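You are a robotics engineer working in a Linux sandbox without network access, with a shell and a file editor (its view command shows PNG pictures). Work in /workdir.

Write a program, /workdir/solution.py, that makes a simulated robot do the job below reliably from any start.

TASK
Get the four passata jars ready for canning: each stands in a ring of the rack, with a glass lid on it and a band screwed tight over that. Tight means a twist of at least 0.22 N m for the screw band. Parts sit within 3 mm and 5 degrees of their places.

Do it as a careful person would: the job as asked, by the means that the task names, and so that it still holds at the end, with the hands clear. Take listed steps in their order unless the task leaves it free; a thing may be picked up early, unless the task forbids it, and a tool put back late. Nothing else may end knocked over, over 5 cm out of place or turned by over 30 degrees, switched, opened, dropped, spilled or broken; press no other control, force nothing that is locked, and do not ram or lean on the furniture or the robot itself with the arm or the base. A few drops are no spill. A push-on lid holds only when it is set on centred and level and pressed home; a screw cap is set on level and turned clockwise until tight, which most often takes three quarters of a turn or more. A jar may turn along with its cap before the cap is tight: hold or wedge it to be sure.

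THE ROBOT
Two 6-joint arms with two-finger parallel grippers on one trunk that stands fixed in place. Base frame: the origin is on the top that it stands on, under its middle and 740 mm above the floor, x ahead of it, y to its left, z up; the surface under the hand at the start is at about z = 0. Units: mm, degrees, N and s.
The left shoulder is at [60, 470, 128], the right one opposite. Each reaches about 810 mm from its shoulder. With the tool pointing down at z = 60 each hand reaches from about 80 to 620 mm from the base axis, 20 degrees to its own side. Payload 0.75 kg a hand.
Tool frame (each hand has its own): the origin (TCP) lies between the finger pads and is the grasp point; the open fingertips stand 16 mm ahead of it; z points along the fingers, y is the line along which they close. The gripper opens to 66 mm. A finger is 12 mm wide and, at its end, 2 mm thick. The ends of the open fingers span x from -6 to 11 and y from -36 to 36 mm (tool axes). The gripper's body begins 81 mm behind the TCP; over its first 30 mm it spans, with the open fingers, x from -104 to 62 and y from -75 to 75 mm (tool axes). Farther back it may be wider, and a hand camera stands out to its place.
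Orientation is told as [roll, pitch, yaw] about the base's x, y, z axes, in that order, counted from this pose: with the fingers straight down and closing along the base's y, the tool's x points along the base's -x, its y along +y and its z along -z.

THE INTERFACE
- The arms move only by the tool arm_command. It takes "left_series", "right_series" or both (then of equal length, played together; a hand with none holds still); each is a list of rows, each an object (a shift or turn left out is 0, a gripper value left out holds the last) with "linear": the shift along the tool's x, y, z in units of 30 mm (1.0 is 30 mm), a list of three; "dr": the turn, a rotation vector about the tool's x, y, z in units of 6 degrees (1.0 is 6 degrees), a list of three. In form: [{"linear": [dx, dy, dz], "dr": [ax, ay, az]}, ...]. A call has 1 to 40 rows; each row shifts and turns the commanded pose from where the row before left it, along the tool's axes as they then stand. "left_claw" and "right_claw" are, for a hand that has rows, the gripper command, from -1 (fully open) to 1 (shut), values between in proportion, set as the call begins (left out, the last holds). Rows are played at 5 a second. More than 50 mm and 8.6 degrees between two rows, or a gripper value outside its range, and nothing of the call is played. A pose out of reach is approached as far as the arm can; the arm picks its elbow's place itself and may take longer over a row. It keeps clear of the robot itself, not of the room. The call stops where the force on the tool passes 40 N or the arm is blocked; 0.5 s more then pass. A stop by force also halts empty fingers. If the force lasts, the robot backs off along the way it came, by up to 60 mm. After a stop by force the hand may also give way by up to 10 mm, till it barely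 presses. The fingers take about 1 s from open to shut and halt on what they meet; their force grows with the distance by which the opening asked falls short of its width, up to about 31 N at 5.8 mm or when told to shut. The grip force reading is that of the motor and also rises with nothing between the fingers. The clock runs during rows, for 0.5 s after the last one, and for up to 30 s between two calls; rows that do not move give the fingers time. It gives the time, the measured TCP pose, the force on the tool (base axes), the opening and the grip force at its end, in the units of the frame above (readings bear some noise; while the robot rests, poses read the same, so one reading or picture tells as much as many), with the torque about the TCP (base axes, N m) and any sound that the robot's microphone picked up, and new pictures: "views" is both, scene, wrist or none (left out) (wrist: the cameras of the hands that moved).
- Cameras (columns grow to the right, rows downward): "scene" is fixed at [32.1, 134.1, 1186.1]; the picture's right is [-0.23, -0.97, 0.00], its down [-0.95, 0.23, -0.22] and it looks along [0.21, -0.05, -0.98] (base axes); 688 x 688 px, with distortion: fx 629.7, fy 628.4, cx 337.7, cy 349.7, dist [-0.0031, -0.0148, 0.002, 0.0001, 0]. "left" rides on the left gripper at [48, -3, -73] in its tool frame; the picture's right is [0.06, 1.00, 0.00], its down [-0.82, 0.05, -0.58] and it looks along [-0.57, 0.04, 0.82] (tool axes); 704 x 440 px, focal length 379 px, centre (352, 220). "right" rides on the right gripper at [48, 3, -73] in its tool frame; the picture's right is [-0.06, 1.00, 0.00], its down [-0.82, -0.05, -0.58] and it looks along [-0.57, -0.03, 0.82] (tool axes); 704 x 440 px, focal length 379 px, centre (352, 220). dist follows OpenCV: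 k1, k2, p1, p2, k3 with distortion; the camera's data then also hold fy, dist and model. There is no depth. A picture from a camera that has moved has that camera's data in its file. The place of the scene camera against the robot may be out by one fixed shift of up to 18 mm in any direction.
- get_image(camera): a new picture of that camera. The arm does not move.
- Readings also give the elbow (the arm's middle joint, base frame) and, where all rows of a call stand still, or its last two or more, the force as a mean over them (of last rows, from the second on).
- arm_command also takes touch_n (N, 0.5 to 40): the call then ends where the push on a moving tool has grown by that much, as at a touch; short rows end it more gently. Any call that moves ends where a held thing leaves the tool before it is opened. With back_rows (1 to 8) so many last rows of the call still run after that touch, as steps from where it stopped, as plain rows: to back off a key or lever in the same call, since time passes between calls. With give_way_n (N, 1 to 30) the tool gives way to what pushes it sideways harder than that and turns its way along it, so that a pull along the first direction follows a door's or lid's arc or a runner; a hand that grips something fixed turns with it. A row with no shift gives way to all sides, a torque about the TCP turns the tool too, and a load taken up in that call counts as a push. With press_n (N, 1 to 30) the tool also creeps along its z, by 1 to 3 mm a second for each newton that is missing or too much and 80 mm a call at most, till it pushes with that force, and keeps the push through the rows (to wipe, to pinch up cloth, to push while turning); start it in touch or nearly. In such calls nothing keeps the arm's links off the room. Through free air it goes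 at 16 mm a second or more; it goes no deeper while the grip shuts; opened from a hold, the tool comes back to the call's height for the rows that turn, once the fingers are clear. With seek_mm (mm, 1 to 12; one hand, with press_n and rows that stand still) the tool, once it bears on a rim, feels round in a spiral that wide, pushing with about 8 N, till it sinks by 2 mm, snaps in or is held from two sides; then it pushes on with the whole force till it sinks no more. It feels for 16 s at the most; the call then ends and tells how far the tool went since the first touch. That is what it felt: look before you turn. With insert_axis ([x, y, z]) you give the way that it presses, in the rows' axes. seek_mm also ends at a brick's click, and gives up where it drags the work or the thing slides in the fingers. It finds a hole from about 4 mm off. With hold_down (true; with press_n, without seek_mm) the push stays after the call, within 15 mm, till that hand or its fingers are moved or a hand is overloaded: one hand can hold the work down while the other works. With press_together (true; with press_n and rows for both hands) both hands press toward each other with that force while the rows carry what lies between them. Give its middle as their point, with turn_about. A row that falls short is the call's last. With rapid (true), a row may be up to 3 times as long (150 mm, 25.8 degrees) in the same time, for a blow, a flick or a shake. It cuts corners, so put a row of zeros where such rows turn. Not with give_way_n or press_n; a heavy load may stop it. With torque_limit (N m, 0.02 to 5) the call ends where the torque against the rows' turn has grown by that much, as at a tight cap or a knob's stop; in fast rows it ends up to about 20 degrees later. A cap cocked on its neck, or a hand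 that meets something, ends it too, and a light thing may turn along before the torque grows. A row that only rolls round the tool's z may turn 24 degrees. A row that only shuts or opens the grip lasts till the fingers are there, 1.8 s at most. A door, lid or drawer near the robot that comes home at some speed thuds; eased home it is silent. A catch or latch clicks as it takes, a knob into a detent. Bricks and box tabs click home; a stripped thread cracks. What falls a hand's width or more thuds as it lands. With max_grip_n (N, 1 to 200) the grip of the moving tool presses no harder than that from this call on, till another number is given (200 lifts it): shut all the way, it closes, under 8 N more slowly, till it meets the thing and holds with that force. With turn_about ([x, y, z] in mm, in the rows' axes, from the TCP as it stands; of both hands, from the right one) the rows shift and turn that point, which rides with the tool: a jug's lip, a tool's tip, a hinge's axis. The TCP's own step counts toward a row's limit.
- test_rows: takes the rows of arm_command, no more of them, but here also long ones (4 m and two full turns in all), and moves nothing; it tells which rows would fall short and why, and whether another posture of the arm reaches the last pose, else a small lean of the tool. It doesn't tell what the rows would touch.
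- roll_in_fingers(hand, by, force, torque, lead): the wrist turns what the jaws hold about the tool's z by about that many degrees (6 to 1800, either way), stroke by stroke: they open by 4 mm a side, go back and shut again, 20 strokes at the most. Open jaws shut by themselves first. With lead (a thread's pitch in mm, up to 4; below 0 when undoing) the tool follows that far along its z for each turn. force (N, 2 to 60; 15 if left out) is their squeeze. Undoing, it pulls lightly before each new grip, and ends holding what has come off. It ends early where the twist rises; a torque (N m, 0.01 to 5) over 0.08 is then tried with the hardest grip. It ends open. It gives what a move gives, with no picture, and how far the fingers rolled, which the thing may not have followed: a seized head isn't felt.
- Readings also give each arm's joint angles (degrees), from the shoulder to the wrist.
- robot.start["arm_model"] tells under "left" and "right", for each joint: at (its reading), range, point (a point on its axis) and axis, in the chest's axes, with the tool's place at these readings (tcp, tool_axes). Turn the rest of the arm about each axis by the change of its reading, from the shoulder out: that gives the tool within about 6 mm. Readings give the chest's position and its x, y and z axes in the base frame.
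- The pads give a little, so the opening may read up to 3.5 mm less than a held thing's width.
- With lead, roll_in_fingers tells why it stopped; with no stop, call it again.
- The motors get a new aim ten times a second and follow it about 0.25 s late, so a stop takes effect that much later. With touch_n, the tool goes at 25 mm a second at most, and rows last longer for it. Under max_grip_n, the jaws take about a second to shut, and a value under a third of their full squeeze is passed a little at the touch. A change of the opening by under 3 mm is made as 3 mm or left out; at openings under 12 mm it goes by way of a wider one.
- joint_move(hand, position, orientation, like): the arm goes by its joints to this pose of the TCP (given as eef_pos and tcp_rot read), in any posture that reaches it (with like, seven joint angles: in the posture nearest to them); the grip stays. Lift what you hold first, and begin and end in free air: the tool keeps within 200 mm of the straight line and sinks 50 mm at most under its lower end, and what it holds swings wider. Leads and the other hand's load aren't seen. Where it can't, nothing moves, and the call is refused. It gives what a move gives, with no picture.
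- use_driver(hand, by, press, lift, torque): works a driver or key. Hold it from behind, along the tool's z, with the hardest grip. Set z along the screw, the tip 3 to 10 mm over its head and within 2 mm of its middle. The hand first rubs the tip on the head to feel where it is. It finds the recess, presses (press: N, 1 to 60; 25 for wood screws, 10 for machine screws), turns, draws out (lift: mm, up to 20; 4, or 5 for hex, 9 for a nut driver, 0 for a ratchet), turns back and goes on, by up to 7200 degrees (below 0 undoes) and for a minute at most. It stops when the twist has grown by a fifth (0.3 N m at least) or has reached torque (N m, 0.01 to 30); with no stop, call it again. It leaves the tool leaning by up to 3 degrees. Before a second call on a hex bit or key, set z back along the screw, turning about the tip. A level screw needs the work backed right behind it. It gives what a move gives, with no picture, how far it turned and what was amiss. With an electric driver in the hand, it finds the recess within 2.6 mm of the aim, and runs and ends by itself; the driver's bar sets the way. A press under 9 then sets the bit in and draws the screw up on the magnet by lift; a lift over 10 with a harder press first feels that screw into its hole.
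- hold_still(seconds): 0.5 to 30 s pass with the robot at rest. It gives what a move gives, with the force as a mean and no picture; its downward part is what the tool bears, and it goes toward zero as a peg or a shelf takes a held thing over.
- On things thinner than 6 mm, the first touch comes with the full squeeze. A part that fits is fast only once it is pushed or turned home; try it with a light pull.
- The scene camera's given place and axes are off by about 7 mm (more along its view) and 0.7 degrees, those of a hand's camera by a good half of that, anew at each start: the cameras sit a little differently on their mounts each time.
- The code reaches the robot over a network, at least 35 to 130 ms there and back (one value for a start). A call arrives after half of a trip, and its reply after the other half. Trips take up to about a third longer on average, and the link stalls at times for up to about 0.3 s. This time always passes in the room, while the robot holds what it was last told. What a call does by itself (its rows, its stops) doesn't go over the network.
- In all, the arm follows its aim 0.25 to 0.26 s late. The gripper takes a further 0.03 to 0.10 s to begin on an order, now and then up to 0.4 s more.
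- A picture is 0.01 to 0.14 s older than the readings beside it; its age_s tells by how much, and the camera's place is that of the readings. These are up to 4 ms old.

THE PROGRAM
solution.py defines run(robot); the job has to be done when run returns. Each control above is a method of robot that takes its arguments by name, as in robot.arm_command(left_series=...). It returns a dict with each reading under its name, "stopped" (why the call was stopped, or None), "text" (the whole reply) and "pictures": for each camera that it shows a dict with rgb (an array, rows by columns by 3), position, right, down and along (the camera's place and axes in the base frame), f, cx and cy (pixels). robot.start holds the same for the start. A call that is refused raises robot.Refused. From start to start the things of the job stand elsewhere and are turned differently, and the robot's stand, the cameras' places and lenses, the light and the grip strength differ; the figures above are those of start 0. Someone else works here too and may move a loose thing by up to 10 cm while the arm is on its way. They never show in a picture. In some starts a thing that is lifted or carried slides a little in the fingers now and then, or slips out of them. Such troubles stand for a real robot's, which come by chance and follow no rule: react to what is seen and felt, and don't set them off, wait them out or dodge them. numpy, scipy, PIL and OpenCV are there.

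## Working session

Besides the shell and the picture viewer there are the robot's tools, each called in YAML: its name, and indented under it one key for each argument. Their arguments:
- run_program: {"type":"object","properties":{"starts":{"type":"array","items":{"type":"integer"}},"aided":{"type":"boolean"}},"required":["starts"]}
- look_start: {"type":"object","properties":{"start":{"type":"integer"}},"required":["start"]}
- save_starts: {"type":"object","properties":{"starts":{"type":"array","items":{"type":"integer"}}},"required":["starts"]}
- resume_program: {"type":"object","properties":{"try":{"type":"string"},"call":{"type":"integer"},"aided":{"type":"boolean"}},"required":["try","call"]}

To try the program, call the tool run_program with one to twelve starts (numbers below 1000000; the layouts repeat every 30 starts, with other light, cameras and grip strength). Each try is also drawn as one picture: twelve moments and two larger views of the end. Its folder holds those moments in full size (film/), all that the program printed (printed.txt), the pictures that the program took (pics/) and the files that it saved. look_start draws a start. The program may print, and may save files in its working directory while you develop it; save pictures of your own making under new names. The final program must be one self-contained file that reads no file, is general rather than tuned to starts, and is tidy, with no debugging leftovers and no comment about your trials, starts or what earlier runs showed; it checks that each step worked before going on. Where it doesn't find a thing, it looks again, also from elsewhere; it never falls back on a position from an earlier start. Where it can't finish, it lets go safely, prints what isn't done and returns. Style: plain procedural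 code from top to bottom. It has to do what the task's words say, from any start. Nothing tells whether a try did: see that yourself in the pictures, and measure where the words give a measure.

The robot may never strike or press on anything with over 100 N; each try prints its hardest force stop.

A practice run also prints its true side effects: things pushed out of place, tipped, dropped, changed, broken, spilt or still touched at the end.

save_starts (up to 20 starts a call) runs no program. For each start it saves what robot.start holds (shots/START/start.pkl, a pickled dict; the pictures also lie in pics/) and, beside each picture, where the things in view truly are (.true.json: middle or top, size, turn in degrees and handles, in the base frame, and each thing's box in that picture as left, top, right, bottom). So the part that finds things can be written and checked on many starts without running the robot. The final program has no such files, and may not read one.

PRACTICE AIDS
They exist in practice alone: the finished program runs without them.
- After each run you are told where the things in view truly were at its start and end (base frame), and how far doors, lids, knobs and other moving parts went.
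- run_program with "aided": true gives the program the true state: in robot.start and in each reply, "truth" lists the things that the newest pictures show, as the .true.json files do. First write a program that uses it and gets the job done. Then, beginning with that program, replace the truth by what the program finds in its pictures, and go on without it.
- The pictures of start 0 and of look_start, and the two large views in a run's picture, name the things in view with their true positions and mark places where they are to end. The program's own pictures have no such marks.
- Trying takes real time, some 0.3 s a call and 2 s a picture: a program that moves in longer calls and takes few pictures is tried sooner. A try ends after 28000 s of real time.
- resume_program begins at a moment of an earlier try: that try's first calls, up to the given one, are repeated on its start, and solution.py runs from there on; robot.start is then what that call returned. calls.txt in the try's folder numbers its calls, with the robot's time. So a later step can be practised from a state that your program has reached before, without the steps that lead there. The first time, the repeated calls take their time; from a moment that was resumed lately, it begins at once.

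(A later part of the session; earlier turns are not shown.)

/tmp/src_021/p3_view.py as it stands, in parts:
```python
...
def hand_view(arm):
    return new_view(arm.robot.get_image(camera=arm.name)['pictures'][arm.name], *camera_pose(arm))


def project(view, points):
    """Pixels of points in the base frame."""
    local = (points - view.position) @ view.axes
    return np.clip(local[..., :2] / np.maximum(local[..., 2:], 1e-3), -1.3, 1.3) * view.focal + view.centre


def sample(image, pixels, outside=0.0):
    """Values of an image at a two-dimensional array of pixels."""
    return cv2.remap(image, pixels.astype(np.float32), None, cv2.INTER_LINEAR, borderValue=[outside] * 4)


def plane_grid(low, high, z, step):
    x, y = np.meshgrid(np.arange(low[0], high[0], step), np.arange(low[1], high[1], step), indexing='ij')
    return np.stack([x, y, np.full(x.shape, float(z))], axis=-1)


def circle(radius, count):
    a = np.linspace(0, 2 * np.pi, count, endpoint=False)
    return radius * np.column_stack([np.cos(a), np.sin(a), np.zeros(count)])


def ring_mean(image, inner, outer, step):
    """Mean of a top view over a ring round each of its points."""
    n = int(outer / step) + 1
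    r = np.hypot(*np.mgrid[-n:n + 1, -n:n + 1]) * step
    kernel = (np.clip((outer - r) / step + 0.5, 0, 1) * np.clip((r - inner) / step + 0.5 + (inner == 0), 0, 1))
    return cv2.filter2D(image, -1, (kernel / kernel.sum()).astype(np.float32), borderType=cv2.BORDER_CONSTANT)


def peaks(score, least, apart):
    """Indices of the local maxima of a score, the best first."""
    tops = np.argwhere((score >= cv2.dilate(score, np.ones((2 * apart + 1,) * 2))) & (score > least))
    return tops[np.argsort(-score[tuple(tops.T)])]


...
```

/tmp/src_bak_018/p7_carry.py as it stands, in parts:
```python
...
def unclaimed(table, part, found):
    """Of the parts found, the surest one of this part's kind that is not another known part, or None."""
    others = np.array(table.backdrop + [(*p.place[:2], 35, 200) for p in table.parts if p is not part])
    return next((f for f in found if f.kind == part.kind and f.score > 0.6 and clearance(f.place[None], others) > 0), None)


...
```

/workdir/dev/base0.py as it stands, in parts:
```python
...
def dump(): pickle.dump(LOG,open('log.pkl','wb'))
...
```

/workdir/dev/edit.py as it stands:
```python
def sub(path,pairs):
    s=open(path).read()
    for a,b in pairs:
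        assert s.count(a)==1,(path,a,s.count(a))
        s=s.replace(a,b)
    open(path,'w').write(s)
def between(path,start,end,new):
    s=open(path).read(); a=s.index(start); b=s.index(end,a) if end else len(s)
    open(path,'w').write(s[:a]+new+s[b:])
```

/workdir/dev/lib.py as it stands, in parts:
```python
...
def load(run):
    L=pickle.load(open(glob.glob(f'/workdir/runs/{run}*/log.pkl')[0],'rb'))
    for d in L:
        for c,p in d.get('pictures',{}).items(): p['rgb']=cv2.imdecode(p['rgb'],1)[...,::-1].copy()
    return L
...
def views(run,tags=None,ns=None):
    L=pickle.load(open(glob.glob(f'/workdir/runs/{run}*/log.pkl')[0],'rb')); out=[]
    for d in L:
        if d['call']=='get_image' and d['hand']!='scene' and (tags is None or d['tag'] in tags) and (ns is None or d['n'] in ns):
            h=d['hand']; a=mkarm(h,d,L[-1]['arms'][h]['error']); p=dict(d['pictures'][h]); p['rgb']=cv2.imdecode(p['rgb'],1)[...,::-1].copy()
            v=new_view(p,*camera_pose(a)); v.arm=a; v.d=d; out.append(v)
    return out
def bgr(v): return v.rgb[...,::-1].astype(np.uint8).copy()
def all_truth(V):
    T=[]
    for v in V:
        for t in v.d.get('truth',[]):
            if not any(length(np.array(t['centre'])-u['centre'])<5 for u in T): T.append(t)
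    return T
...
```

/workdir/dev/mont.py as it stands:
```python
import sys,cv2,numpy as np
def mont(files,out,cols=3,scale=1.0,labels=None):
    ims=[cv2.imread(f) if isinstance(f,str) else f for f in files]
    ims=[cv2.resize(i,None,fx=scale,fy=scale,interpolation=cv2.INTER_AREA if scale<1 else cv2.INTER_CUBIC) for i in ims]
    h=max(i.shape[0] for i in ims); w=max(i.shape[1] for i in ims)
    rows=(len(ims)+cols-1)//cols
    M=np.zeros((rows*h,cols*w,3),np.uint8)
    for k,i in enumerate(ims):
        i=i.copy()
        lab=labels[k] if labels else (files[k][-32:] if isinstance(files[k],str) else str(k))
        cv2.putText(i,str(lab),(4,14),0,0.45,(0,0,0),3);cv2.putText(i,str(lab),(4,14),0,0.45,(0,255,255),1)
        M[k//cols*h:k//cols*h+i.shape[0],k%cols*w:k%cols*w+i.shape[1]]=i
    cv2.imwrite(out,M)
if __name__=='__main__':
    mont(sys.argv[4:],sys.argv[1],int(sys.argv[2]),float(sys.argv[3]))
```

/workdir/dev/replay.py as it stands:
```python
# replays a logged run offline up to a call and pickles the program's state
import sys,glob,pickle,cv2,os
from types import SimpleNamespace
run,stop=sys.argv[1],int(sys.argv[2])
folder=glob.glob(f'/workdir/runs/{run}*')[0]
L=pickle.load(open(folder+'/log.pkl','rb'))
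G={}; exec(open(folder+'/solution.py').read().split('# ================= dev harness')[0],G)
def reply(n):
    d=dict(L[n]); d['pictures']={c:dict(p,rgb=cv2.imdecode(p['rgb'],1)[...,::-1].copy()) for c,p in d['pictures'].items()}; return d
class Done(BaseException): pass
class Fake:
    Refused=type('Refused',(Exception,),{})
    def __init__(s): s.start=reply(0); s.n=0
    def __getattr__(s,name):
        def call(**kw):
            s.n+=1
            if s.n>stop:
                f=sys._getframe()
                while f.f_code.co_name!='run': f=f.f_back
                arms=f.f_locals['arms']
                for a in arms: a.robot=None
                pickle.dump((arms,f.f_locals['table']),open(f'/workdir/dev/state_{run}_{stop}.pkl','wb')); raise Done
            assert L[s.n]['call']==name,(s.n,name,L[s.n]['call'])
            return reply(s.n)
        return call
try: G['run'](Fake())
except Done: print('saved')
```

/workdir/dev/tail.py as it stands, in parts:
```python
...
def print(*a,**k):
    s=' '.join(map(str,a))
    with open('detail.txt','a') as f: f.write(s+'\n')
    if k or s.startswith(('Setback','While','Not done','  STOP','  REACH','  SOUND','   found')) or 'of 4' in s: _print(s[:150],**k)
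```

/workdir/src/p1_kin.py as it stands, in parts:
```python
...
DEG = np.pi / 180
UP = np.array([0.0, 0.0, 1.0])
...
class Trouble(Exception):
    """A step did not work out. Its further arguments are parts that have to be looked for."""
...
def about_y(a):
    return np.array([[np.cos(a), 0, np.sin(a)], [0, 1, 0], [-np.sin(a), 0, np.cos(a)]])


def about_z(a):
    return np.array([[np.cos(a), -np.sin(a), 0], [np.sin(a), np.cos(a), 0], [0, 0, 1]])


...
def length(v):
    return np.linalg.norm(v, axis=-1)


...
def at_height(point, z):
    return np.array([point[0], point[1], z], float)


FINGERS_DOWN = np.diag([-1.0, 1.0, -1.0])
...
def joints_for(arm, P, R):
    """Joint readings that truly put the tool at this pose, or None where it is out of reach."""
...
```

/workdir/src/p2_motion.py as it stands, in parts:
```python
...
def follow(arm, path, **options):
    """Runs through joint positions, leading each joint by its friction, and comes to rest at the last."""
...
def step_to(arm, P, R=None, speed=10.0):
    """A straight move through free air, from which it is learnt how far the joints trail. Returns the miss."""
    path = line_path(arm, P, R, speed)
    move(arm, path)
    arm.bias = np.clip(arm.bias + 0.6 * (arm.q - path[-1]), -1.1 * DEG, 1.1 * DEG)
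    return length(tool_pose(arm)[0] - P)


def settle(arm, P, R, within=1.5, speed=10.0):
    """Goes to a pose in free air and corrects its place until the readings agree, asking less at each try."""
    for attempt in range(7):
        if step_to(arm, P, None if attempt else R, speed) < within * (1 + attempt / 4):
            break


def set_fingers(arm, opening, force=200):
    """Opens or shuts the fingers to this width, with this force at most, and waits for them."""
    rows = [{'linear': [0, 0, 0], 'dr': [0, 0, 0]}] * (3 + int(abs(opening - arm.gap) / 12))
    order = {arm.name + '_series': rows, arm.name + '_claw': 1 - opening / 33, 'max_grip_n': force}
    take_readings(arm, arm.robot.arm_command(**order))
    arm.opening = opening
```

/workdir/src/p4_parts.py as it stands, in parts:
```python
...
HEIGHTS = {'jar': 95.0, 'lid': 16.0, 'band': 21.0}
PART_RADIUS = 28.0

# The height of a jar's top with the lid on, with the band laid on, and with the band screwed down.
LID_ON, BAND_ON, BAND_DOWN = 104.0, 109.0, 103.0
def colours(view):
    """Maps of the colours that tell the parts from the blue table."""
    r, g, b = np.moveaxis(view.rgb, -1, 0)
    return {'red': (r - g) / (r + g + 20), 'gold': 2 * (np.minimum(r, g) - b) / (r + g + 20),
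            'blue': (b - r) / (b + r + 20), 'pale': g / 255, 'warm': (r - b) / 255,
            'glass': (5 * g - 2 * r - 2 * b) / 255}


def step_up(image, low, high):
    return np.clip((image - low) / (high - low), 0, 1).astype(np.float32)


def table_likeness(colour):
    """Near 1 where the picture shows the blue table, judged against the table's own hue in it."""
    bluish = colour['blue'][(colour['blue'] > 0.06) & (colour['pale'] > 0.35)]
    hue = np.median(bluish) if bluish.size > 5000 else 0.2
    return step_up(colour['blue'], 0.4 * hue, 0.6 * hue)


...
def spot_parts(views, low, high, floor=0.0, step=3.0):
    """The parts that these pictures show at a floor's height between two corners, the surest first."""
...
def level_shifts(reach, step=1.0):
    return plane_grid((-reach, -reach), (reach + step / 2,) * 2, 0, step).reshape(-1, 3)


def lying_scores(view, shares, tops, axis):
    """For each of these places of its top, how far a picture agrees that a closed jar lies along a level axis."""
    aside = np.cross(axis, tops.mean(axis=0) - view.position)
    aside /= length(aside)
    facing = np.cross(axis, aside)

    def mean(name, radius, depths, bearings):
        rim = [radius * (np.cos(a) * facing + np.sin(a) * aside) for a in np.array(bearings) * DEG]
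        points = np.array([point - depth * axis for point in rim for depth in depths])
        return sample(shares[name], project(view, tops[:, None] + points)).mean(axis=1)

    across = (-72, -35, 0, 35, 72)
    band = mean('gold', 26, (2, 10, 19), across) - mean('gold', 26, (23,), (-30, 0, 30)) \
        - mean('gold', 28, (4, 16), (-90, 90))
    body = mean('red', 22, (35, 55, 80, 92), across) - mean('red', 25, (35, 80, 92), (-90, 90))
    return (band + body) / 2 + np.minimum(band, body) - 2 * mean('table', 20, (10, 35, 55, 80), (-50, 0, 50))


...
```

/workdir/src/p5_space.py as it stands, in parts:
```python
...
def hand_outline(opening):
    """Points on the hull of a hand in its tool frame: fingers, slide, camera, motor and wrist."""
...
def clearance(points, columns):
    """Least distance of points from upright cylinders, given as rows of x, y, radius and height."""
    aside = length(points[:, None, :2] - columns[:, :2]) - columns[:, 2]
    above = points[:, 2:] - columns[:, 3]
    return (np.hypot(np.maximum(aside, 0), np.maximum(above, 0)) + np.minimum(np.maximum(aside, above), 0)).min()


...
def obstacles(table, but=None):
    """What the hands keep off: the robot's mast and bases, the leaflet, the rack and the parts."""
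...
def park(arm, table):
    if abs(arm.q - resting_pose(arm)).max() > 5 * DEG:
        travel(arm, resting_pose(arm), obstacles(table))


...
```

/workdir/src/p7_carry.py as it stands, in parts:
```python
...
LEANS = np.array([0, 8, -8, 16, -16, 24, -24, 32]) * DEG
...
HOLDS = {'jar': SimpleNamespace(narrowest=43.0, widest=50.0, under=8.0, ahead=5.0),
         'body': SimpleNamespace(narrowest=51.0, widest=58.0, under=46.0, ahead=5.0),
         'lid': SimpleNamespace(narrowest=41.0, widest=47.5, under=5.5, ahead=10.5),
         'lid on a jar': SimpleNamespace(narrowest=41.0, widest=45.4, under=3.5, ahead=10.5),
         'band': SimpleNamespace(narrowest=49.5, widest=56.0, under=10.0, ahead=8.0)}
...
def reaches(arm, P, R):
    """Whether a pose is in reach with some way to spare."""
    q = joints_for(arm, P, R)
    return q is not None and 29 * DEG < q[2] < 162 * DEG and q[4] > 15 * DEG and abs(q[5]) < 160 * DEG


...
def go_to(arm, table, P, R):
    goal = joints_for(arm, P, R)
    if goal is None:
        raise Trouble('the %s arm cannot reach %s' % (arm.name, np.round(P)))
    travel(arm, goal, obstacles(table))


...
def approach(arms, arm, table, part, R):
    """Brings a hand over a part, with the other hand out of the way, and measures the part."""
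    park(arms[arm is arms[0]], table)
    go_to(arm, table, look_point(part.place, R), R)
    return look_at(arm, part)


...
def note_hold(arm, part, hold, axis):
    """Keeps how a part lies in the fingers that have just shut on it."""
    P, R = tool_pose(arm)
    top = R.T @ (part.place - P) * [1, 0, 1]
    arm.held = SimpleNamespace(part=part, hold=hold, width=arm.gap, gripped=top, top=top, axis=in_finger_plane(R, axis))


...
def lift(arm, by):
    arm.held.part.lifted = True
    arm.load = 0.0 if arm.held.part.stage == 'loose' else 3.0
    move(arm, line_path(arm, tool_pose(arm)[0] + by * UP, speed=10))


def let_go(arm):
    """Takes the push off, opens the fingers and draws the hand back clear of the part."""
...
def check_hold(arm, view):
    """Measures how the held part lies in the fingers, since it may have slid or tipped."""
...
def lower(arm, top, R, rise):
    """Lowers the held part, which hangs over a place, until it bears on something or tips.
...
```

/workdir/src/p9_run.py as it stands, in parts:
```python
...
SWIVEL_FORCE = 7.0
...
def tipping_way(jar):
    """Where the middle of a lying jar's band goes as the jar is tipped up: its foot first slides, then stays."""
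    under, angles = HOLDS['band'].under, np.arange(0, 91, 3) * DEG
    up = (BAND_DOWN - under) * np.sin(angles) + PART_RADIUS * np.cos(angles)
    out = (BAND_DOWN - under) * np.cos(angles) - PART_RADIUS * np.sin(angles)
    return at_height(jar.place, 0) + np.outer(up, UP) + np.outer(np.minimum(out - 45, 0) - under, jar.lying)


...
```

View /tmp/m.png

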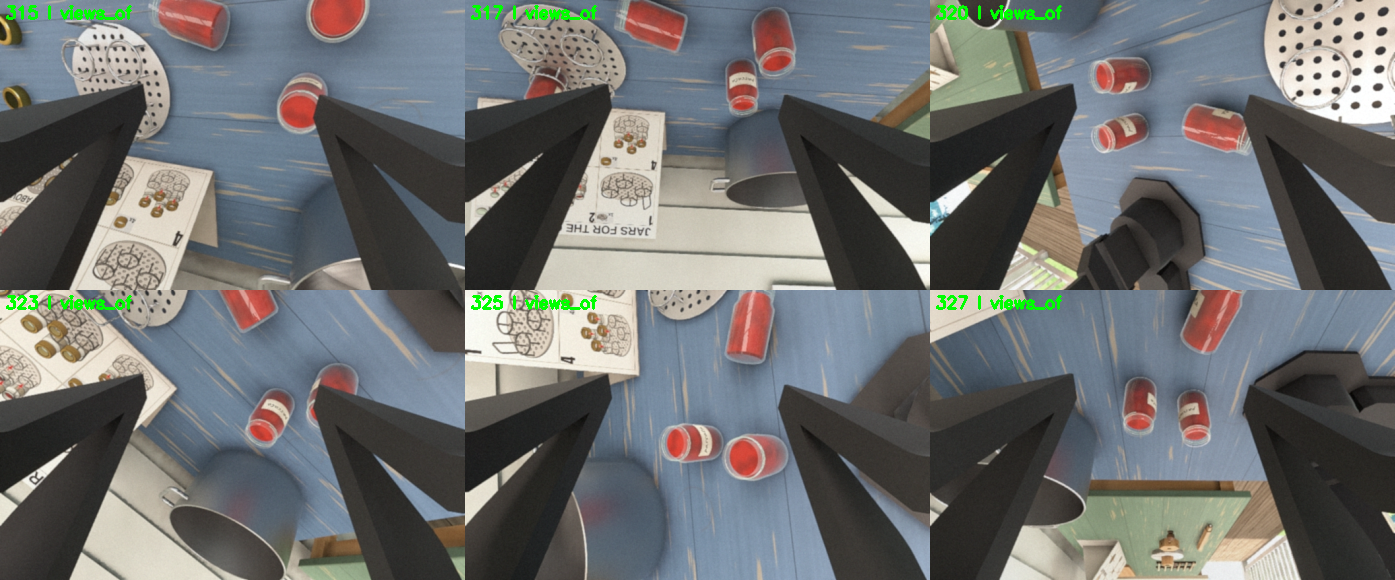

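```bash
cd /workdir; python3 - <<'E'
import sys; sys.path.insert(0,'dev')
from lib import *
V=views('025_start30',ns=list(range(314,395)))
ims=[]
c=np.array([263,299,28.])
for v in V:
    p=project(v,c)
    if 40<p[0]<664 and 30<p[1]<410 and length(c-v.position)<480:
        s=length(c-v.position)/379*150   # mm
        k=300/(160*379/length(c-v.position))
        M=np.array([[k,0,150-k*p[0]],[0,k,150-k*p[1]]])
        im=cv2.warpAffine(bgr(v),M,(300,300),flags=cv2.INTER_CUBIC); cv2.putText(im,str(v.d['n']),(3,15),0,.5,(0,255,0),1); ims.append(im)
print(len(ims))
while len(ims)%5: ims.append(ims[0]*0)
cv2.imwrite('/tmp/m.png',np.vstack([np.hstack(ims[i:i+5]) for i in range(0,min(15,len(ims)),5)]))
for t in all_truth(V): print(t['name'],t['centre'],t['size'],t['yaw'],t['tilt'])
E
```

```text
10
canning rack [361.0, 135.0, 31.0] [212.0, 204.0, 63.0] 178.0 0
passata jar [406.0, 88.0, 54.0] [56.0, 56.0, 95.0] 156.0 0
glass lid [407.0, 88.0, 102.0] [46.0, 46.0, 16.0] -112.0 0
passata jar [267.0, 479.0, 48.0] [56.0, 56.0, 95.0] 45.0 0
glass lid [240.0, -216.0, 8.0] [46.0, 46.0, 16.0] -88.0 0
passata jar [263.0, 299.0, 27.0] [56.0, 56.0, 95.0] -22.0 91
glass lid [509.0, -377.0, 8.0] [46.0, 46.0, 16.0] 155.0 0
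passata jar [364.0, 453.0, 48.0] [56.0, 56.0, 95.0] -83.0 0
glass lid [161.0, -254.0, 8.0] [46.0, 46.0, 16.0] 100.0 0
screw band [391.0, -145.0, 11.0] [53.0, 53.0, 21.0] -100.0 0
screw band [259.0, -95.0, 11.0] [53.0, 53.0, 21.0] 44.0 0
screw band [325.0, -227.0, 11.0] [53.0, 53.0, 21.0] -65.0 0
canner pot [595.0, 585.0, 80.0] [340.0, 260.0, 160.0] -90.0 0
canner load leaflet [597.0, 88.0, 133.0] [420.0, 193.0, 265.0] -92.0 0
oak stave [100.0, -870.0, 56.0] [24.0, 10.0, 100.0] -90.0 0
oak stave [160.0, -870.0, 56.0] [24.0, 10.0, 100.0] -90.0 0
oak stave [100.0, -916.0, 56.0] [24.0, 10.0, 100.0] -90.0 0
```

View /tmp/m.png

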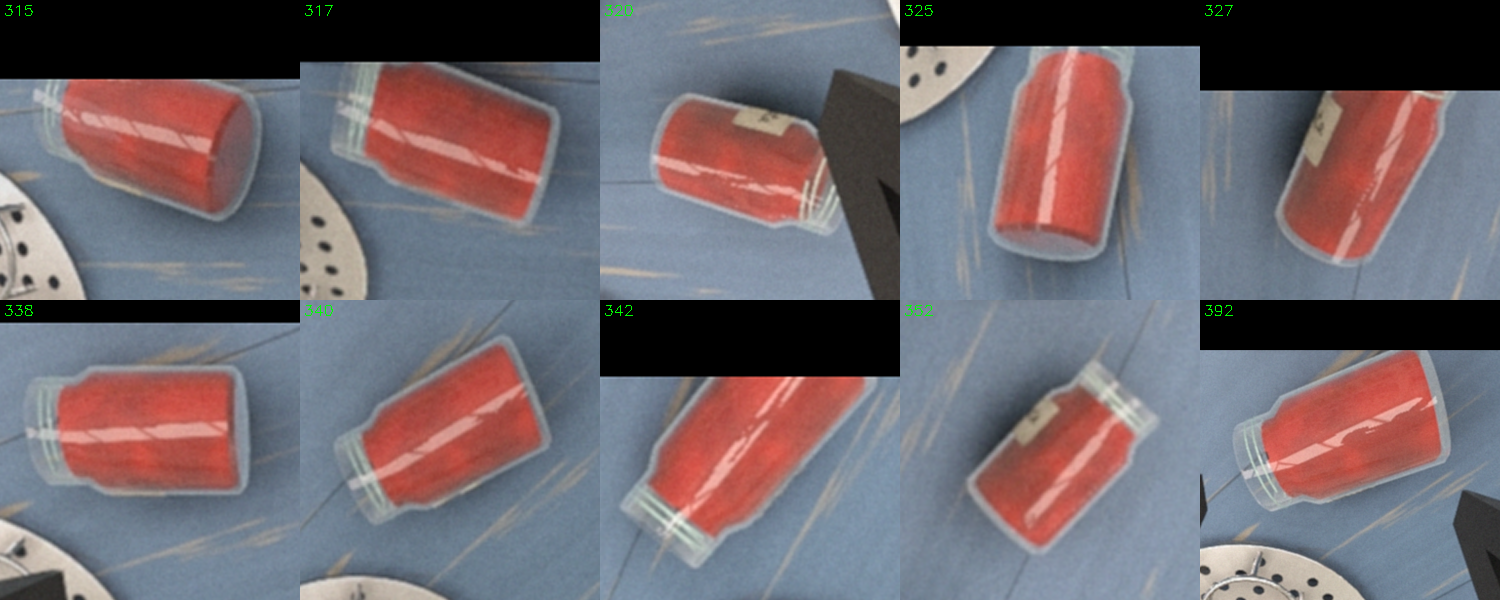

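```bash
cd /workdir; cat > /tmp/t1.py <<'E'
import sys; sys.path.insert(0,'dev')
from lib import *
V=views('025_start30',ns=[338,340,342,352,392,320,317])
pickle.dump([(v.rgb.astype(np.uint8),v.position,v.axes,v.focal,v.centre) for v in V],open('/tmp/v30.pkl','wb'))
c=np.array([263,299,27.5])
# estimate the direction from red moments
ims=[]
for v in V:
    g=plane_grid(c[:2]-75,c[:2]+75,27.5,0.5)
    im=sample(v.rgb,project(v,g))[...,::-1].astype(np.uint8)
    ims.append(im)
ims.append(ims[0]*0)
cv2.imwrite('/tmp/m.png',np.vstack([np.hstack(ims[:4]),np.hstack(ims[4:])]))
for v in V: print(v.d['n'],v.position-c)
E
python3 /tmp/t1.py
```

```text
317 [-243.97   65.07  330.93]
320 [  61.72 -152.01  324.44]
338 [-59.26 110.84 374.53]
340 [-103.72   48.24  374.71]
342 [-173.52   19.16  373.32]
352 [115.03 -82.39 458.87]
392 [-53.65  31.71 187.57]
```

View /tmp/m.png

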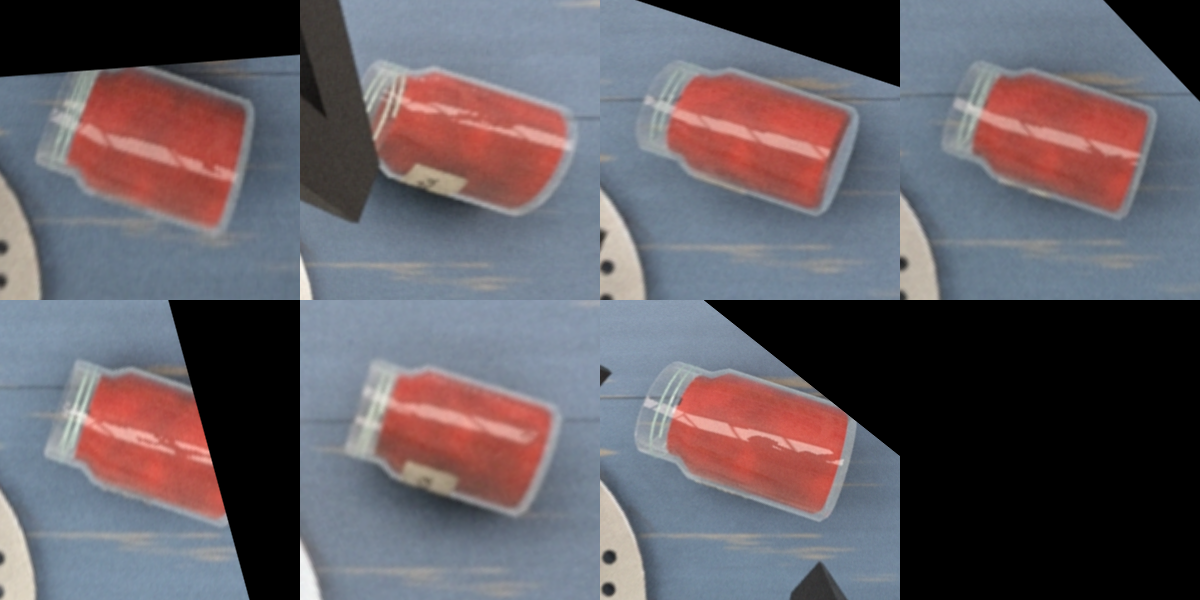

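```bash
cd /workdir; cat > /tmp/t2.py <<'E'
import sys; sys.path.insert(0,'dev')
from lib import *
V=[SimpleNamespace(rgb=a.astype(np.float32),position=b,axes=c,focal=d,centre=e) for a,b,c,d,e in pickle.load(open('/tmp/v30.pkl','rb'))]
c=np.array([263,299,28.]); a=about_z(-110*DEG)[:,0]
for v in (V[2],V[3],V[5],V[6]):
    red=step_up(colours(v)['red'],.15,.35)
    aside=np.cross(a,c-v.position); aside/=length(aside); facing=np.cross(a,aside)
    hs=np.arange(-50,50,4.); rs=np.arange(-32,32,.1)
    im=sample(red,project(v,c+hs[:,None,None]*a+rs[None,:,None]*aside))>.5
    print('w',[(int(h),round((rs[r].max()-rs[r].min())/2,1),round((rs[r].max()+rs[r].min())/2,1)) for h,r in zip(hs,im) if r.any()])
    hs=np.arange(-60,60,.1)
    for ang in (-30,30,150,210):
        p=c+hs[None,:,None]*a+20*(np.cos(ang*DEG)*facing+np.sin(ang*DEG)*aside); r=sample(red,project(v,p))[0]>.5
        print('  ',ang,hs[r].min().round(1),hs[r].max().round(1),end='')
    print(facing)
E
python3 /tmp/t2.py | sed 's/np.float64//g'
```

```text
w [(-38, (22.7), (-8.2)), (-34, (23.5), (-8.5)), (-30, (23.5), (-8.5)), (-26, (23.0), (-9.0)), (-22, (22.6), (-9.4)), (-18, (22.6), (-9.4)), (-14, (22.6), (-9.4)), (-10, (23.1), (-8.9)), (-6, (22.5), (-8.9)), (-2, (22.5), (-8.5)), (2, (22.7), (-8.7)), (6, (22.4), (-8.9)), (10, (22.4), (-8.7)), (14, (22.0), (-9.1)), (18, (22.2), (-8.5)), (22, (22.1), (-7.9)), (26, (21.1), (-8.4)), (30, (19.5), (-7.9)), (34, (18.3), (-7.5)), (38, (17.4), (-7.6)), (42, (9.0), (-9.3))]
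   -30 -5.3 37.1   30 -41.8 31.5   150 -37.4 43.6   210 -34.4 48.4[-0.23  0.08  0.97]
w [(-42, (7.6), (1.1)), (-38, (23.4), (-8.6)), (-34, (23.5), (-8.5)), (-30, (23.3), (-8.7)), (-26, (22.7), (-9.3)), (-22, (22.7), (-9.3)), (-18, (23.2), (-8.8)), (-14, (23.4), (-8.6)), (-10, (22.8), (-8.6)), (-6, (22.5), (-8.3)), (-2, (23.0), (-8.2)), (2, (23.0), (-8.2)), (6, (22.8), (-8.4)), (10, (23.0), (-7.8)), (14, (23.1), (-7.8)), (18, (22.8), (-7.4)), (22, (22.6), (-7.2)), (26, (21.1), (-7.4)), (30, (18.5), (-7.2)), (34, (17.8), (-7.1)), (38, (5.0), (-13.9))]
   -30 -16.4 35.9   30 -40.3 32.4   150 -43.3 37.5   210 -43.0 40.2[-0.27  0.1   0.96]
w [(-42, (10.5), (-6.4)), (-38, (20.9), (-10.3)), (-34, (21.0), (-11.0)), (-30, (20.5), (-11.5)), (-26, (19.6), (-12.4)), (-22, (19.7), (-12.2)), (-18, (19.7), (-12.0)), (-14, (19.8), (-11.4)), (-10, (19.4), (-11.4)), (-6, (18.4), (-11.4)), (-2, (18.4), (-11.2)), (2, (17.8), (-11.4)), (6, (18.0), (-11.5)), (10, (19.0), (-10.5)), (14, (19.0), (-10.1)), (18, (19.0), (-10.1)), (22, (21.3), (-8.0)), (26, (19.8), (-8.0)), (30, (16.8), (-8.6)), (34, (14.9), (-9.4))]
   -30 -39.8 24.8   30 -36.2 28.4   150 -42.7 27.7   210 -45.7 26.6[ 0.27 -0.1   0.96]
w [(-42, (21.4), (-7.9)), (-38, (23.4), (-8.6)), (-34, (23.5), (-8.5)), (-30, (22.6), (-9.4)), (-26, (22.5), (-9.5)), (-22, (22.5), (-9.5)), (-18, (22.3), (-9.7)), (-14, (23.1), (-8.9)), (-10, (22.9), (-9.0)), (-6, (23.0), (-8.5)), (-2, (23.6), (-8.1)), (2, (23.7), (-8.2)), (6, (23.2), (-8.7)), (10, (23.4), (-8.2)), (14, (23.5), (-7.7)), (18, (23.0), (-7.6)), (22, (22.8), (-7.5)), (26, (22.1), (-7.6)), (30, (20.0), (-7.6)), (34, (18.5), (-7.0)), (38, (18.0), (-7.1)), (42, (3.9), (-11.1))]
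   -30 -40.9 37.1   30 -40.1 33.5   150 -46.0 43.5   210 -44.3 46.7[-0.29  0.11  0.95]
```

```bash
cd /workdir; sed -i 's/c=np.array(\[263,299,28.\]); a=about_z(-110\*DEG)\[:,0\]/a=about_z(-109*DEG)[:,0]; c=np.array([263,299,28.])+7.5*np.cross(a,UP)/; s/hs=np.arange(-50,50,4.)/hs=np.arange(-42,42,3.)/' /tmp/t2.py; python3 /tmp/t2.py | sed 's/np.float64//g; s/[()]//g; s/, / /g'
```

```text
w [-39 21.7 -0.6 -36 24.0 -1.1 -33 24.0 -1.2 -30 24.0 -1.2 -27 23.7 -1.4 -24 23.1 -1.9 -21 22.9 -2.0 -18 22.6 -2.0 -15 23.0 -1.7 -12 23.2 -1.4 -9 22.8 -1.3 -6 22.4 -1.4 -3 22.5 -1.0 0 22.3 -1.6 3 22.7 -1.4 6 22.3 -1.6 9 22.4 -1.4 12 21.7 -2.0 15 21.9 -1.7 18 22.0 -1.5 21 21.8 -1.1 24 21.8 -0.9 27 20.5 -1.1 30 19.1 -0.8 33 18.2 -0.8 36 17.8 -0.6 39 15.9 -0.9]
   -30 -41.6 35.5   30 -40.8 35.2   150 -36.5 46.7   210 -37.4 47.1[-0.21  0.07  0.98]
w [-42 6.0 7.7 -39 23.1 -1.0 -36 23.6 -0.9 -33 23.6 -1.0 -30 23.2 -1.2 -27 23.3 -1.6 -24 22.7 -2.0 -21 22.7 -1.7 -18 23.0 -1.4 -15 23.3 -1.1 -12 22.9 -1.2 -9 22.8 -1.0 -6 22.4 -1.0 -3 22.8 -0.9 0 23.0 -0.8 3 22.8 -1.1 6 22.6 -1.3 9 22.9 -0.7 12 23.0 -0.7 15 22.6 -0.8 18 22.6 -0.5 21 22.6 -0.3 24 21.8 -0.3 27 20.0 -0.4 30 18.3 -0.3 33 17.9 -0.3 36 16.1 -0.6]
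   -30 -40.5 35.6   30 -40.8 35.0   150 -43.6 39.5   210 -43.2 40.1[-0.26  0.09  0.96]
w [-42 13.5 0.0 -39 20.9 -2.4 -36 21.6 -3.0 -33 21.2 -3.7 -30 20.7 -4.1 -27 20.5 -4.1 -24 19.2 -5.3 -21 20.0 -4.5 -18 19.8 -4.5 -15 19.8 -4.2 -12 19.7 -3.9 -9 19.1 -3.9 -6 18.5 -4.2 -3 18.4 -4.2 0 18.1 -4.0 3 17.7 -4.1 6 18.1 -4.5 9 19.0 -3.6 12 19.3 -3.2 15 19.1 -3.1 18 19.1 -3.3 21 21.0 -1.5 24 20.6 -1.4 27 19.1 -1.2 30 16.7 -1.9 33 15.6 -2.3]
   -30 -39.5 36.0   30 -39.4 34.9   150 -45.5 34.7   210 -45.6 35.5[ 0.28 -0.1   0.95]
w [-42 20.6 -0.3 -39 23.5 -1.4 -36 23.7 -1.3 -33 23.8 -1.5 -30 23.8 -1.3 -27 22.8 -2.1 -24 22.5 -2.5 -21 22.7 -2.4 -18 22.6 -2.5 -15 23.0 -1.9 -12 22.8 -1.4 -9 22.7 -1.4 -6 22.7 -0.9 -3 23.1 -0.8 0 23.2 -0.9 3 23.5 -0.9 6 22.9 -1.4 9 23.1 -1.0 12 23.1 -0.7 15 23.0 -0.7 18 22.6 -0.5 21 22.3 -0.7 24 22.1 -0.8 27 21.3 -0.4 30 19.0 -0.4 33 18.4 -0.1 36 18.0 -0.2 39 15.5 -0.3]
   -30 -40.5 36.0   30 -40.6 35.6   150 -46.2 45.3   210 -46.0 45.6[-0.26  0.09  0.96]
```

```bash
cd /workdir; cp -r src /tmp/src_025; cat dev/edit.py; grep -l "found again" runs/*/detail.txt | while read f; do echo $f $(grep -c "found again" $f) $(grep "found again" $f | head -2 | cut -c16-90 | tr '\n' ';'); done
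```

```text
def sub(path,pairs):
    s=open(path).read()
    for a,b in pairs:
        assert s.count(a)==1,(path,a,s.count(a))
        s=s.replace(a,b)
    open(path,'w').write(s)
def between(path,start,end,new):
    s=open(path).read(); a=s.index(start); b=s.index(end,a) if end else len(s)
    open(path,'w').write(s[:a]+new+s[b:])
runs/021_start37/detail.txt 1 lid [118.0, -89.0, 16.0] True t 334.7 lid [119, -89, 8] y-88 t0 [0, 16];
runs/021_start42/detail.txt 1 jar [357.2, 311.7, 95.0] True t 691.4 jar [355, 312, 48] y-129 t0 [0, 95];
runs/021_start45/detail.txt 3 band [97.2, -121.2, 103.0] False t 1035.2 ;band [238.2, -157.9, 103.0] True t 1501.8 lid [232, -160, 96] y-141 t0 [88,;
runs/021_start47/detail.txt 1 jar [161.8, -2.3, 95.0] True t 478.6 jar [158, -7, 48] y-58 t0 [0, 95];
runs/025_start30/detail.txt 18 jar [249.0, 297.0, 95.0] False True t 825.9 jar [263, 299, 27] y-22 t91 [-9;jar [246.0, 300.0, 95.0] False True t 1136.2 jar [263, 299, 27] y-22 t91 [-;
runs/025_start31/detail.txt 1 jar [268.0, 343.0, 95.0] False True t 305.9 jar [271, 337, 48] y-179 t0 [0,;
runs/025_start33/detail.txt 1 band [228.3, -66.1, 20.2] False True t 759.3 band [228, -62, 11] y80 t0 [0,;
runs/025_start35/detail.txt 1 lid [162.9, 11.3, 104.0] False True t 521.6 jar [166, 10, 48] y89 t0 [0, 95;
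runs/025_start36/detail.txt 2 lid [464.2, -228.6, 16.0] False True t 734.8 lid [464, -234, 8] y59 t0 [0, ;band [158.3, -12.4, 103.1] False True t 993.4 lid [160, -13, 96] y-36 t0 [8;
runs/025_start40/detail.txt 1 lid [415.0, -356.0, 16.0] False True t 1542.5 lid [416, -353, 8] y131 t0 [0;
runs/025_start41/detail.txt 2 jar [297.8, 356.0, 95.0] False True t 1129.0 jar [300, 359, 48] y152 t0 [0,;lid [319.0, -251.0, 16.0] False True t 1217.7 lid [321, -254, 8] y164 t0 [0;
runs/025_start43/detail.txt 1 band [196.0, 160.0, 21.0] False True t 382.4 band [208, 157, 11] y-37 t0 [0;
```

```bash
cd /workdir; cat > /tmp/e.py <<'E'
import sys; sys.path.insert(0,'dev')
from edit import *
between('src/p4_parts.py','def lying_scores',None,'''def lying_scores(view, shares, middles, axis, closed):
    """For each of these places of its passata's middle, how far a picture agrees that a jar lies along a level axis."""
    aside = np.cross(axis, middles.mean(axis=0) - view.position)
    aside /= length(aside)
    facing = np.cross(axis, aside)

    def mean(name, radius, heights, bearings):
        rim = [radius * (np.cos(a) * facing + np.sin(a) * aside) for a in np.array(bearings) * DEG]
        points = np.array([point + (height - PASSATA_MIDDLE) * axis for point in rim for height in heights])
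        return sample(shares[name], project(view, middles[:, None] + points)).mean(axis=1)

    def red_past_end(height):
        return np.minimum(mean('red', 20, (height,), (-30, 30)), mean('red', 20, (height,), (150, 210)))

    across, sides = (-72, -35, 0, 35, 72), (-90, 90)
    body = mean('red', 22, (8, 25, 45, 66), across) - mean('red', 25.5, (8, 25, 66), sides) - red_past_end(2) / 2
    if closed:
        neck = mean('gold', 26, (84, 93, 101), across) - mean('gold', 26, (80,), (-30, 0, 30)) \\
            - mean('gold', 28, (87, 99), sides)
    else:
        neck = mean('red', 17, (78,), across) - mean('red', 21, (76, 79), sides) - red_past_end(84.5) / 2
    return (neck + body) / 2 + np.minimum(neck, body) - 2 * mean('table', 20, (23, 48, 68, 76), (-50, 0, 50))


def fit_lying(views, near, closed):
    """The top and axis of a jar that lies on its side near a place, and how sure that is."""
    middles, axes = at_height(near, PART_RADIUS) + level_shifts(24, 1.5), circle(1, 90)
    scores = np.zeros((len(axes), len(middles)))
    for view in views:
        if np.all(abs(project(view, near) - view.centre) < view.centre + 80):
            colour = colours(view)
            shares = {name: step_up(colour[name], 0.15, 0.35) for name in ('gold', 'red')}
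            shares['table'] = table_likeness(colour)
            scores += [lying_scores(view, shares, middles, axis, closed) for axis in axes]
    i, j = np.unravel_index(scores.argmax(), scores.shape)
    top = middles[j] + ((BAND_DOWN if closed else HEIGHTS['jar']) - PASSATA_MIDDLE) * axes[i]
    return SimpleNamespace(top=top, axis=axes[i], score=scores[i, j])


def red_patches(views, low, high):
    """Places just above the table where these pictures agree that something red is."""
    grid = plane_grid(low, high, PART_RADIUS, 4)
    red = sum(sample(step_up(colours(view)['red'], 0.15, 0.35), project(view, grid)) for view in views)
    return [grid[tuple(i)] for i in peaks(ring_mean(red, 0, 36, 4), 0.8, 10)]
''')
sub('src/p4_parts.py',[("PART_RADIUS = 28.0\n","PART_RADIUS = 28.0\nPASSATA_MIDDLE = 43.0\n")])
E
python3 /tmp/e.py
cat > /tmp/t3.py <<'E'
import sys; sys.path.insert(0,'dev')
from lib import *
def go(run,ns,tag,near,closed,counts):
    V=views(run,tags=tag,ns=ns)
    V=[v for v in V if 'find_again' in v.d['stack']]
    T=[t for t in all_truth(V) if 'jar' in t['name']]
    for k in counts:
        W=V[:k]; lo,hi=np.array(near)-200.,np.array(near)+200.
        st=[p for p in spot_parts(W,lo,hi,82 if closed else 0) if p.kind==('band' if closed else 'jar')]
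        print(run,len(W))
        for p in red_patches(W,lo,hi):
            t0=time.time(); f=fit_lying(W,p,closed)
            t=min(T,key=lambda t:length(np.array(t['centre'][:2])-p[:2]))
            s=[round(float(q.score),1) for q in st if length((q.place-p)[:2])<60]
            print('   ',p[:2],'truth',t['centre'][:2],t['tilt'],'lying %.1f'%f.score,f.top[:2],'%.0f'%(np.arctan2(f.axis[1],f.axis[0])/DEG),'standing',s,'%.1fs'%(time.time()-t0))
go('025_start30',range(314,392),None,(327,362),False,(3,4,6,12,32))
go('025_start30',range(392,470),None,(249,297),False,(3,4,6))
go('025_start41',range(0,2000),None,(297,356),False,(3,))
go('025_start31',range(0,2000),None,(268,343),False,(3,))
go('025_start36',range(0,2000),None,(158,-12),True,(6,))
go('021_start45',range(0,430),None,(97,-121),True,(3,4,6,30))
E
python3 /tmp/t3.py
```

```text
025_start30 3
    [259. 306.] truth [263.0, 299.0] 91 lying 4.0 [241.43 255.05] -108 standing [] 0.8s
    [263. 486.] truth [267.0, 479.0] 0 lying 1.2 [281.29 508.14] 48 standing [1.5] 0.8s
    [363. 454.] truth [364.0, 453.0] 0 lying 1.0 [397.   432.85] -24 standing [1.4] 0.8s
025_start30 4
    [259. 310.] truth [263.0, 299.0] 91 lying 3.9 [241.43 256.05] -108 standing [] 1.0s
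    [379. 462.] truth [364.0, 453.0] 0 lying 1.0 [334.64 445.71] -160 standing [1.7] 1.0s
    [263. 486.] truth [267.0, 479.0] 0 lying 1.4 [215.5  461.85] -156 standing [1.5] 1.1s
025_start30 6
    [259. 310.] truth [263.0, 299.0] 91 lying 6.3 [241.43 256.05] -108 standing [] 1.6s
    [379. 458.] truth [364.0, 453.0] 0 lying 0.7 [347.93 414.55] -108 standing [2.5] 1.6s
    [267. 486.] truth [267.0, 479.0] 0 lying 1.5 [215.14 463.71] -160 standing [2.2] 1.6s
025_start30 12
    [259. 306.] truth [263.0, 299.0] 91 lying 9.0 [239.93 255.05] -108 standing [1.0] 2.3s
    [379. 458.] truth [364.0, 453.0] 0 lying 1.5 [329.01 445.17] -164 standing [4.8] 2.7s
    [267. 486.] truth [267.0, 479.0] 0 lying 1.6 [215.14 463.71] -160 standing [3.2] 2.3s
025_start30 32
    [259. 306.] truth [263.0, 299.0] 91 lying 15.8 [239.93 255.05] -108 standing [1.5] 5.5s
    [367. 458.] truth [364.0, 453.0] 0 lying 1.6 [335.2  415.76] -116 standing [6.6] 5.0s
    [255. 482.] truth [267.0, 479.0] 0 lying 1.4 [214.01 467.67] -164 standing [4.2] 5.2s
025_start30 3
    [257. 305.] truth [263.0, 299.0] 91 lying 4.0 [240.93 254.05] -108 standing [0.6] 0.8s
    [381. 461.] truth [364.0, 453.0] 0 lying 0.7 [368.97 411.29] -100 standing [1.2] 0.8s
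    [265. 473.] truth [267.0, 479.0] 0 lying 1.6 [234.42 441.89] -124 standing [0.6] 0.8s
025_start30 4
    [257. 309.] truth [263.0, 299.0] 91 lying 5.2 [240.93 255.05] -108 standing [0.3] 1.1s
    [377. 461.] truth [364.0, 453.0] 0 lying 1.0 [371.03 494.21] 80 standing [1.6] 1.1s
    [265. 473.] truth [267.0, 479.0] 0 lying 2.0 [232.92 441.89] -124 standing [0.6] 1.1s
025_start30 6
    [261. 313.] truth [263.0, 299.0] 91 lying 4.1 [240.43 256.05] -108 standing [] 1.7s
    [377. 461.] truth [364.0, 453.0] 0 lying 0.8 [384.48 414.29] -68 standing [1.6] 1.4s
    [265. 469.] truth [267.0, 479.0] 0 lying 0.8 [265.94 522.22] 84 standing [1.0] 1.6s
025_start41 3
    [305. 352.] truth [300.0, 359.0] 0 lying 1.5 [287.43 389.45] 108 standing [1.5] 0.8s
    [229. 460.] truth [227.0, 467.0] 0 lying 1.3 [241.29 492.64] 48 standing [1.7] 0.8s
025_start31 3
    [320. 451.] truth [312.0, 438.0] 0 lying 1.6 [275.14 452.81] 168 standing [1.3, 0.5] 0.8s
    [280. 339.] truth [271.0, 337.0] 0 lying 1.2 [286.3  382.74] 64 standing [1.6] 0.8s
    [432. 303.] truth [430.0, 296.0] 0 lying 1.7 [465.49 315.83] 16 standing [0.5] 0.8s
025_start36 6
    [162. -12.] truth [159.0, -13.0] 0 lying 0.4 [127.5  -62.46] -120 standing [2.2] 1.2s
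021_start45 3
    [ 105. -173.] truth [107.0, -192.0] 89 lying 2.8 [ 124.02 -241.72] -76 standing [] 0.9s
021_start45 4
    [ 105. -173.] truth [107.0, -192.0] 89 lying 3.6 [ 124.02 -241.72] -76 standing [] 1.1s
021_start45 6
    [ 105. -173.] truth [107.0, -192.0] 89 lying 4.9 [ 124.02 -241.72] -76 standing [] 1.7s
021_start45 30
    [ 105. -173.] truth [107.0, -192.0] 89 lying 11.0 [ 125.52 -241.72] -76 standing [] 4.8s
```

```bash
cd /workdir; cat > /tmp/e.py <<'E'
import sys; sys.path.insert(0,'dev')
from edit import *
between('src/p7_carry.py','def recognise','def find_again','''def standing_match(table, part, views, low, high):
    """A part like this one that these pictures agree on, where no other is known to stand; or None."""
    topmost = (part.kind, part.height - HEIGHTS[part.kind] if part.stage != 'loose' else part.place[2] - part.height)
    for kind, floor in (topmost, (part.kind if part.stage == 'loose' else 'jar', 0)):
        for found in spot_parts(views, low, high, floor):
            if found.kind == kind and found.score > 1.1 and unclaimed(table, found.place, part):
                return found
    return None


def recognise(table, part, views, low, high):
    """Notes where these pictures agree that a lost part stands, or a lost jar lies. Returns whether they do."""
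    standing, closed = standing_match(table, part, views, low, high), part.stage in ('screwed', 'tight')
    for patch in red_patches(views, low, high) if part.stage != 'loose' else []:
        fit = unclaimed(table, patch, part) and fit_lying(views, patch, closed)
        if fit and fit.score > max(2.4, 2 * standing.score if standing else 0):
            part.place, part.lying = fit.top, fit.axis
            if not closed:
                part.kind, part.stage, part.height = 'jar', 'open', HEIGHTS['jar']
            return True
    if standing:
        part.place = standing.place if part.stage == 'loose' else at_height(standing.place, part.height)
        part.lying = None
    return standing is not None


''')
between('src/p9_run.py','def tipping_way','def recover','''def tipping_way(jar):
    """Where the pinched point of a lying jar goes as the jar is tipped up: its foot first slides, then stays."""
    under, angles = HOLDS[jar.kind].under, np.arange(0, 91, 3) * DEG
    up = (jar.height - under) * np.sin(angles) + PART_RADIUS * np.cos(angles)
    out = (jar.height - under) * np.cos(angles) - PART_RADIUS * np.sin(angles)
    return at_height(jar.place, 0) + np.outer(up, UP) + np.outer(np.minimum(out - 45, 0) - under, jar.lying)


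def tipping_poses(jar, lean, turn):
    """The turn of a hand across a lying jar, and its places: for a look, then for tipping the jar up."""
    R = about_z(np.arctan2(jar.lying[1], jar.lying[0]) + turn) @ about_y(-lean) @ FINGERS_DOWN
    look = jar.place - 50 * jar.lying + R @ [20, 0, -100]
    return R, np.vstack([look, tipping_way(jar) - R @ [1, 0, HOLDS[jar.kind].ahead]])


def plan_tipping(arms, table, jar):
    """The arm, and the lean and turn of its hand, that can tip a lying jar up."""
    for lean in LEANS:
        for arm in arms:
            for turn in (np.pi, 0):
                R, points = tipping_poses(jar, lean, turn)
                hull = np.vstack([P + hand_outline(66) @ R.T for P in points])
                if all(reaches(arm, P, R) for P in points) and clearance(hull, obstacles(table, jar)) > 2:
                    return arm, lean, turn
    raise Trouble('a fallen jar cannot be reached')


def stand_up(arms, table, jar):
    """Tips a fallen jar up on its foot, pinching its top so lightly that it swivels between the fingers."""
    hold, (arm, lean, turn) = HOLDS[jar.kind], plan_tipping(arms, table, jar)
    park(arms[arm is arms[0]], table)
    R, points = tipping_poses(jar, lean, turn)
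    go_to(arm, table, points[0], R)
    fit = fit_lying([hand_view(arm)], jar.place - (jar.height - PASSATA_MIDDLE) * jar.lying, jar.kind == 'band')
    if fit.score < 0.5 or fit.axis @ jar.lying < 0.9:
        raise Trouble('a fallen jar is not where it was', jar)
    jar.place, jar.lying = fit.top, fit.axis
    R, points = tipping_poses(jar, lean, turn)
    step_to(arm, points[1] - 55 * R[:, 2], R)
    settle(arm, points[1], R)
    set_fingers(arm, 0, SWIVEL_FORCE)
    if not hold.narrowest < arm.gap < hold.widest:
        let_go(arm)
        raise Trouble('the fingers missed a fallen jar', jar)
    way = [joints_for(arm, P, R) for P in points[2:]]
    if any(q is None for q in way) or not follow(arm, way):
        let_go(arm)
        raise Trouble('a fallen jar did not come up', jar)
    set_fingers(arm, 0)
    jar.place, jar.lying = at_height(tipping_way(jar)[-1], jar.height), None
    note_hold(arm, jar, hold, UP)
    check_hold(arm, hand_view(arm))
    if length((R @ arm.held.axis)[:2]) > 6 * DEG:
        lift(arm, 10)
        lower(arm, jar.place, R, 14)
    let_go(arm)
    approach(arms, arm, table, jar, R)


''')
E
python3 /tmp/e.py; (python3 dev/replay.py 025_start30 308 2>&1 | tail -3); sed -n 305,312p runs/025_start30/calls.txt | cut -c1-200; cat dev/plan.py | head -40
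```

```text
  File "<string>", line 1666, in run
  File "<string>", line 1608, in recover
AttributeError: 'NoneType' object has no attribute 'Refused'
305 666.0 s arm_command
306 668.6 s arm_command
307 670.6 s arm_command
308 672.5 s arm_command
309 673.7 s arm_command
310 674.9 s arm_command
311 677.9 s arm_command
312 678.7 s joint_move
import sys; sys.path.insert(0,'/workdir/dev')
from lib import *
class Done(Exception): pass
def take(arms,table,plan): global PL; PL=plan; raise Done
def check_rack(*a): pass
import lib; lib.take=take; lib.check_rack=check_rack
def setup(s):
    T=true_things(s); table=SimpleNamespace(surveys=1,parts=[],backdrop=[],taken=[])
    for t in T:
        k=t['name'].split()[-1]; c=np.array(t['centre'])
        if k in HEIGHTS: table.parts.append(SimpleNamespace(kind=k,height=HEIGHTS[k],place=at_height(c,HEIGHTS[k]),stage='open' if k=='jar' else 'loose',lifted=False,ring=None))
        if k=='rack': table.rack=at_height(c,0); table.yaw=t['yaw']*DEG
        if k=='leaflet': table.backdrop=slope_columns((c+about_z((t['yaw']+90)*DEG)@[-100,y,0])[:2] for y in range(-210,211,20))
    if not table.backdrop: table.backdrop=slope_columns((470,y) for y in range(-240,200,20))
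    arms=[SimpleNamespace(name=h,sign=g,shoulder=np.array([60.,-470*g,128]),error=np.zeros(17),load=0,opening=66,held=None) for h,g in(('left',-1),('right',1))]
    return arms,table
def desc(p): return '%s%d/%d'%(p.arm.name[0].upper(),round(np.arcsin(-p.take[2,0])/DEG),p.merit)
for s in map(int,sys.argv[1:]):
    arms,table=setup(s); t0=time.time(); out=[]
    for jar in sorted([p for p in table.parts if p.kind=='jar'],key=lambda p:p.place[1]):
      try:
        o=''
        if 1:
            try: bring_to_station(arms,table,jar)
            except Done: jar.place=PL.top; o=desc(PL)
        o+=' (%d,%d)'%tuple(jar.place[:2])
        for k in('lid','band'):
            p=loose_plan(arms,table,jar,jar.place,k); o+=' '+desc(p); table.parts=[q for q in table.parts if q is not p.part]
        o+=' h%d '%(plan_meeting(arms,table,jar,jar.place).top[2]-103); jar.kind='band'; jar.stage='tight'; jar.place=at_height(jar.place,103); jar.height=103
        try: stand_in_ring(arms,table,jar)
        except Done: jar.place=PL.top; jar.ring=int(np.argmin([length(ring_top(table,r)-PL.top) for r in range(4)])); o+=desc(PL)
      except Trouble as e: o+=' '+e.args[0]; table.parts=[q for q in table.parts if q is not jar]
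      out.append(o)
    print(s,[(p.kind,p.place[:2].round()) for p in table.parts if p.stage=='loose'],'%.0fs'%(time.time()-t0),' | '.join(out))
```

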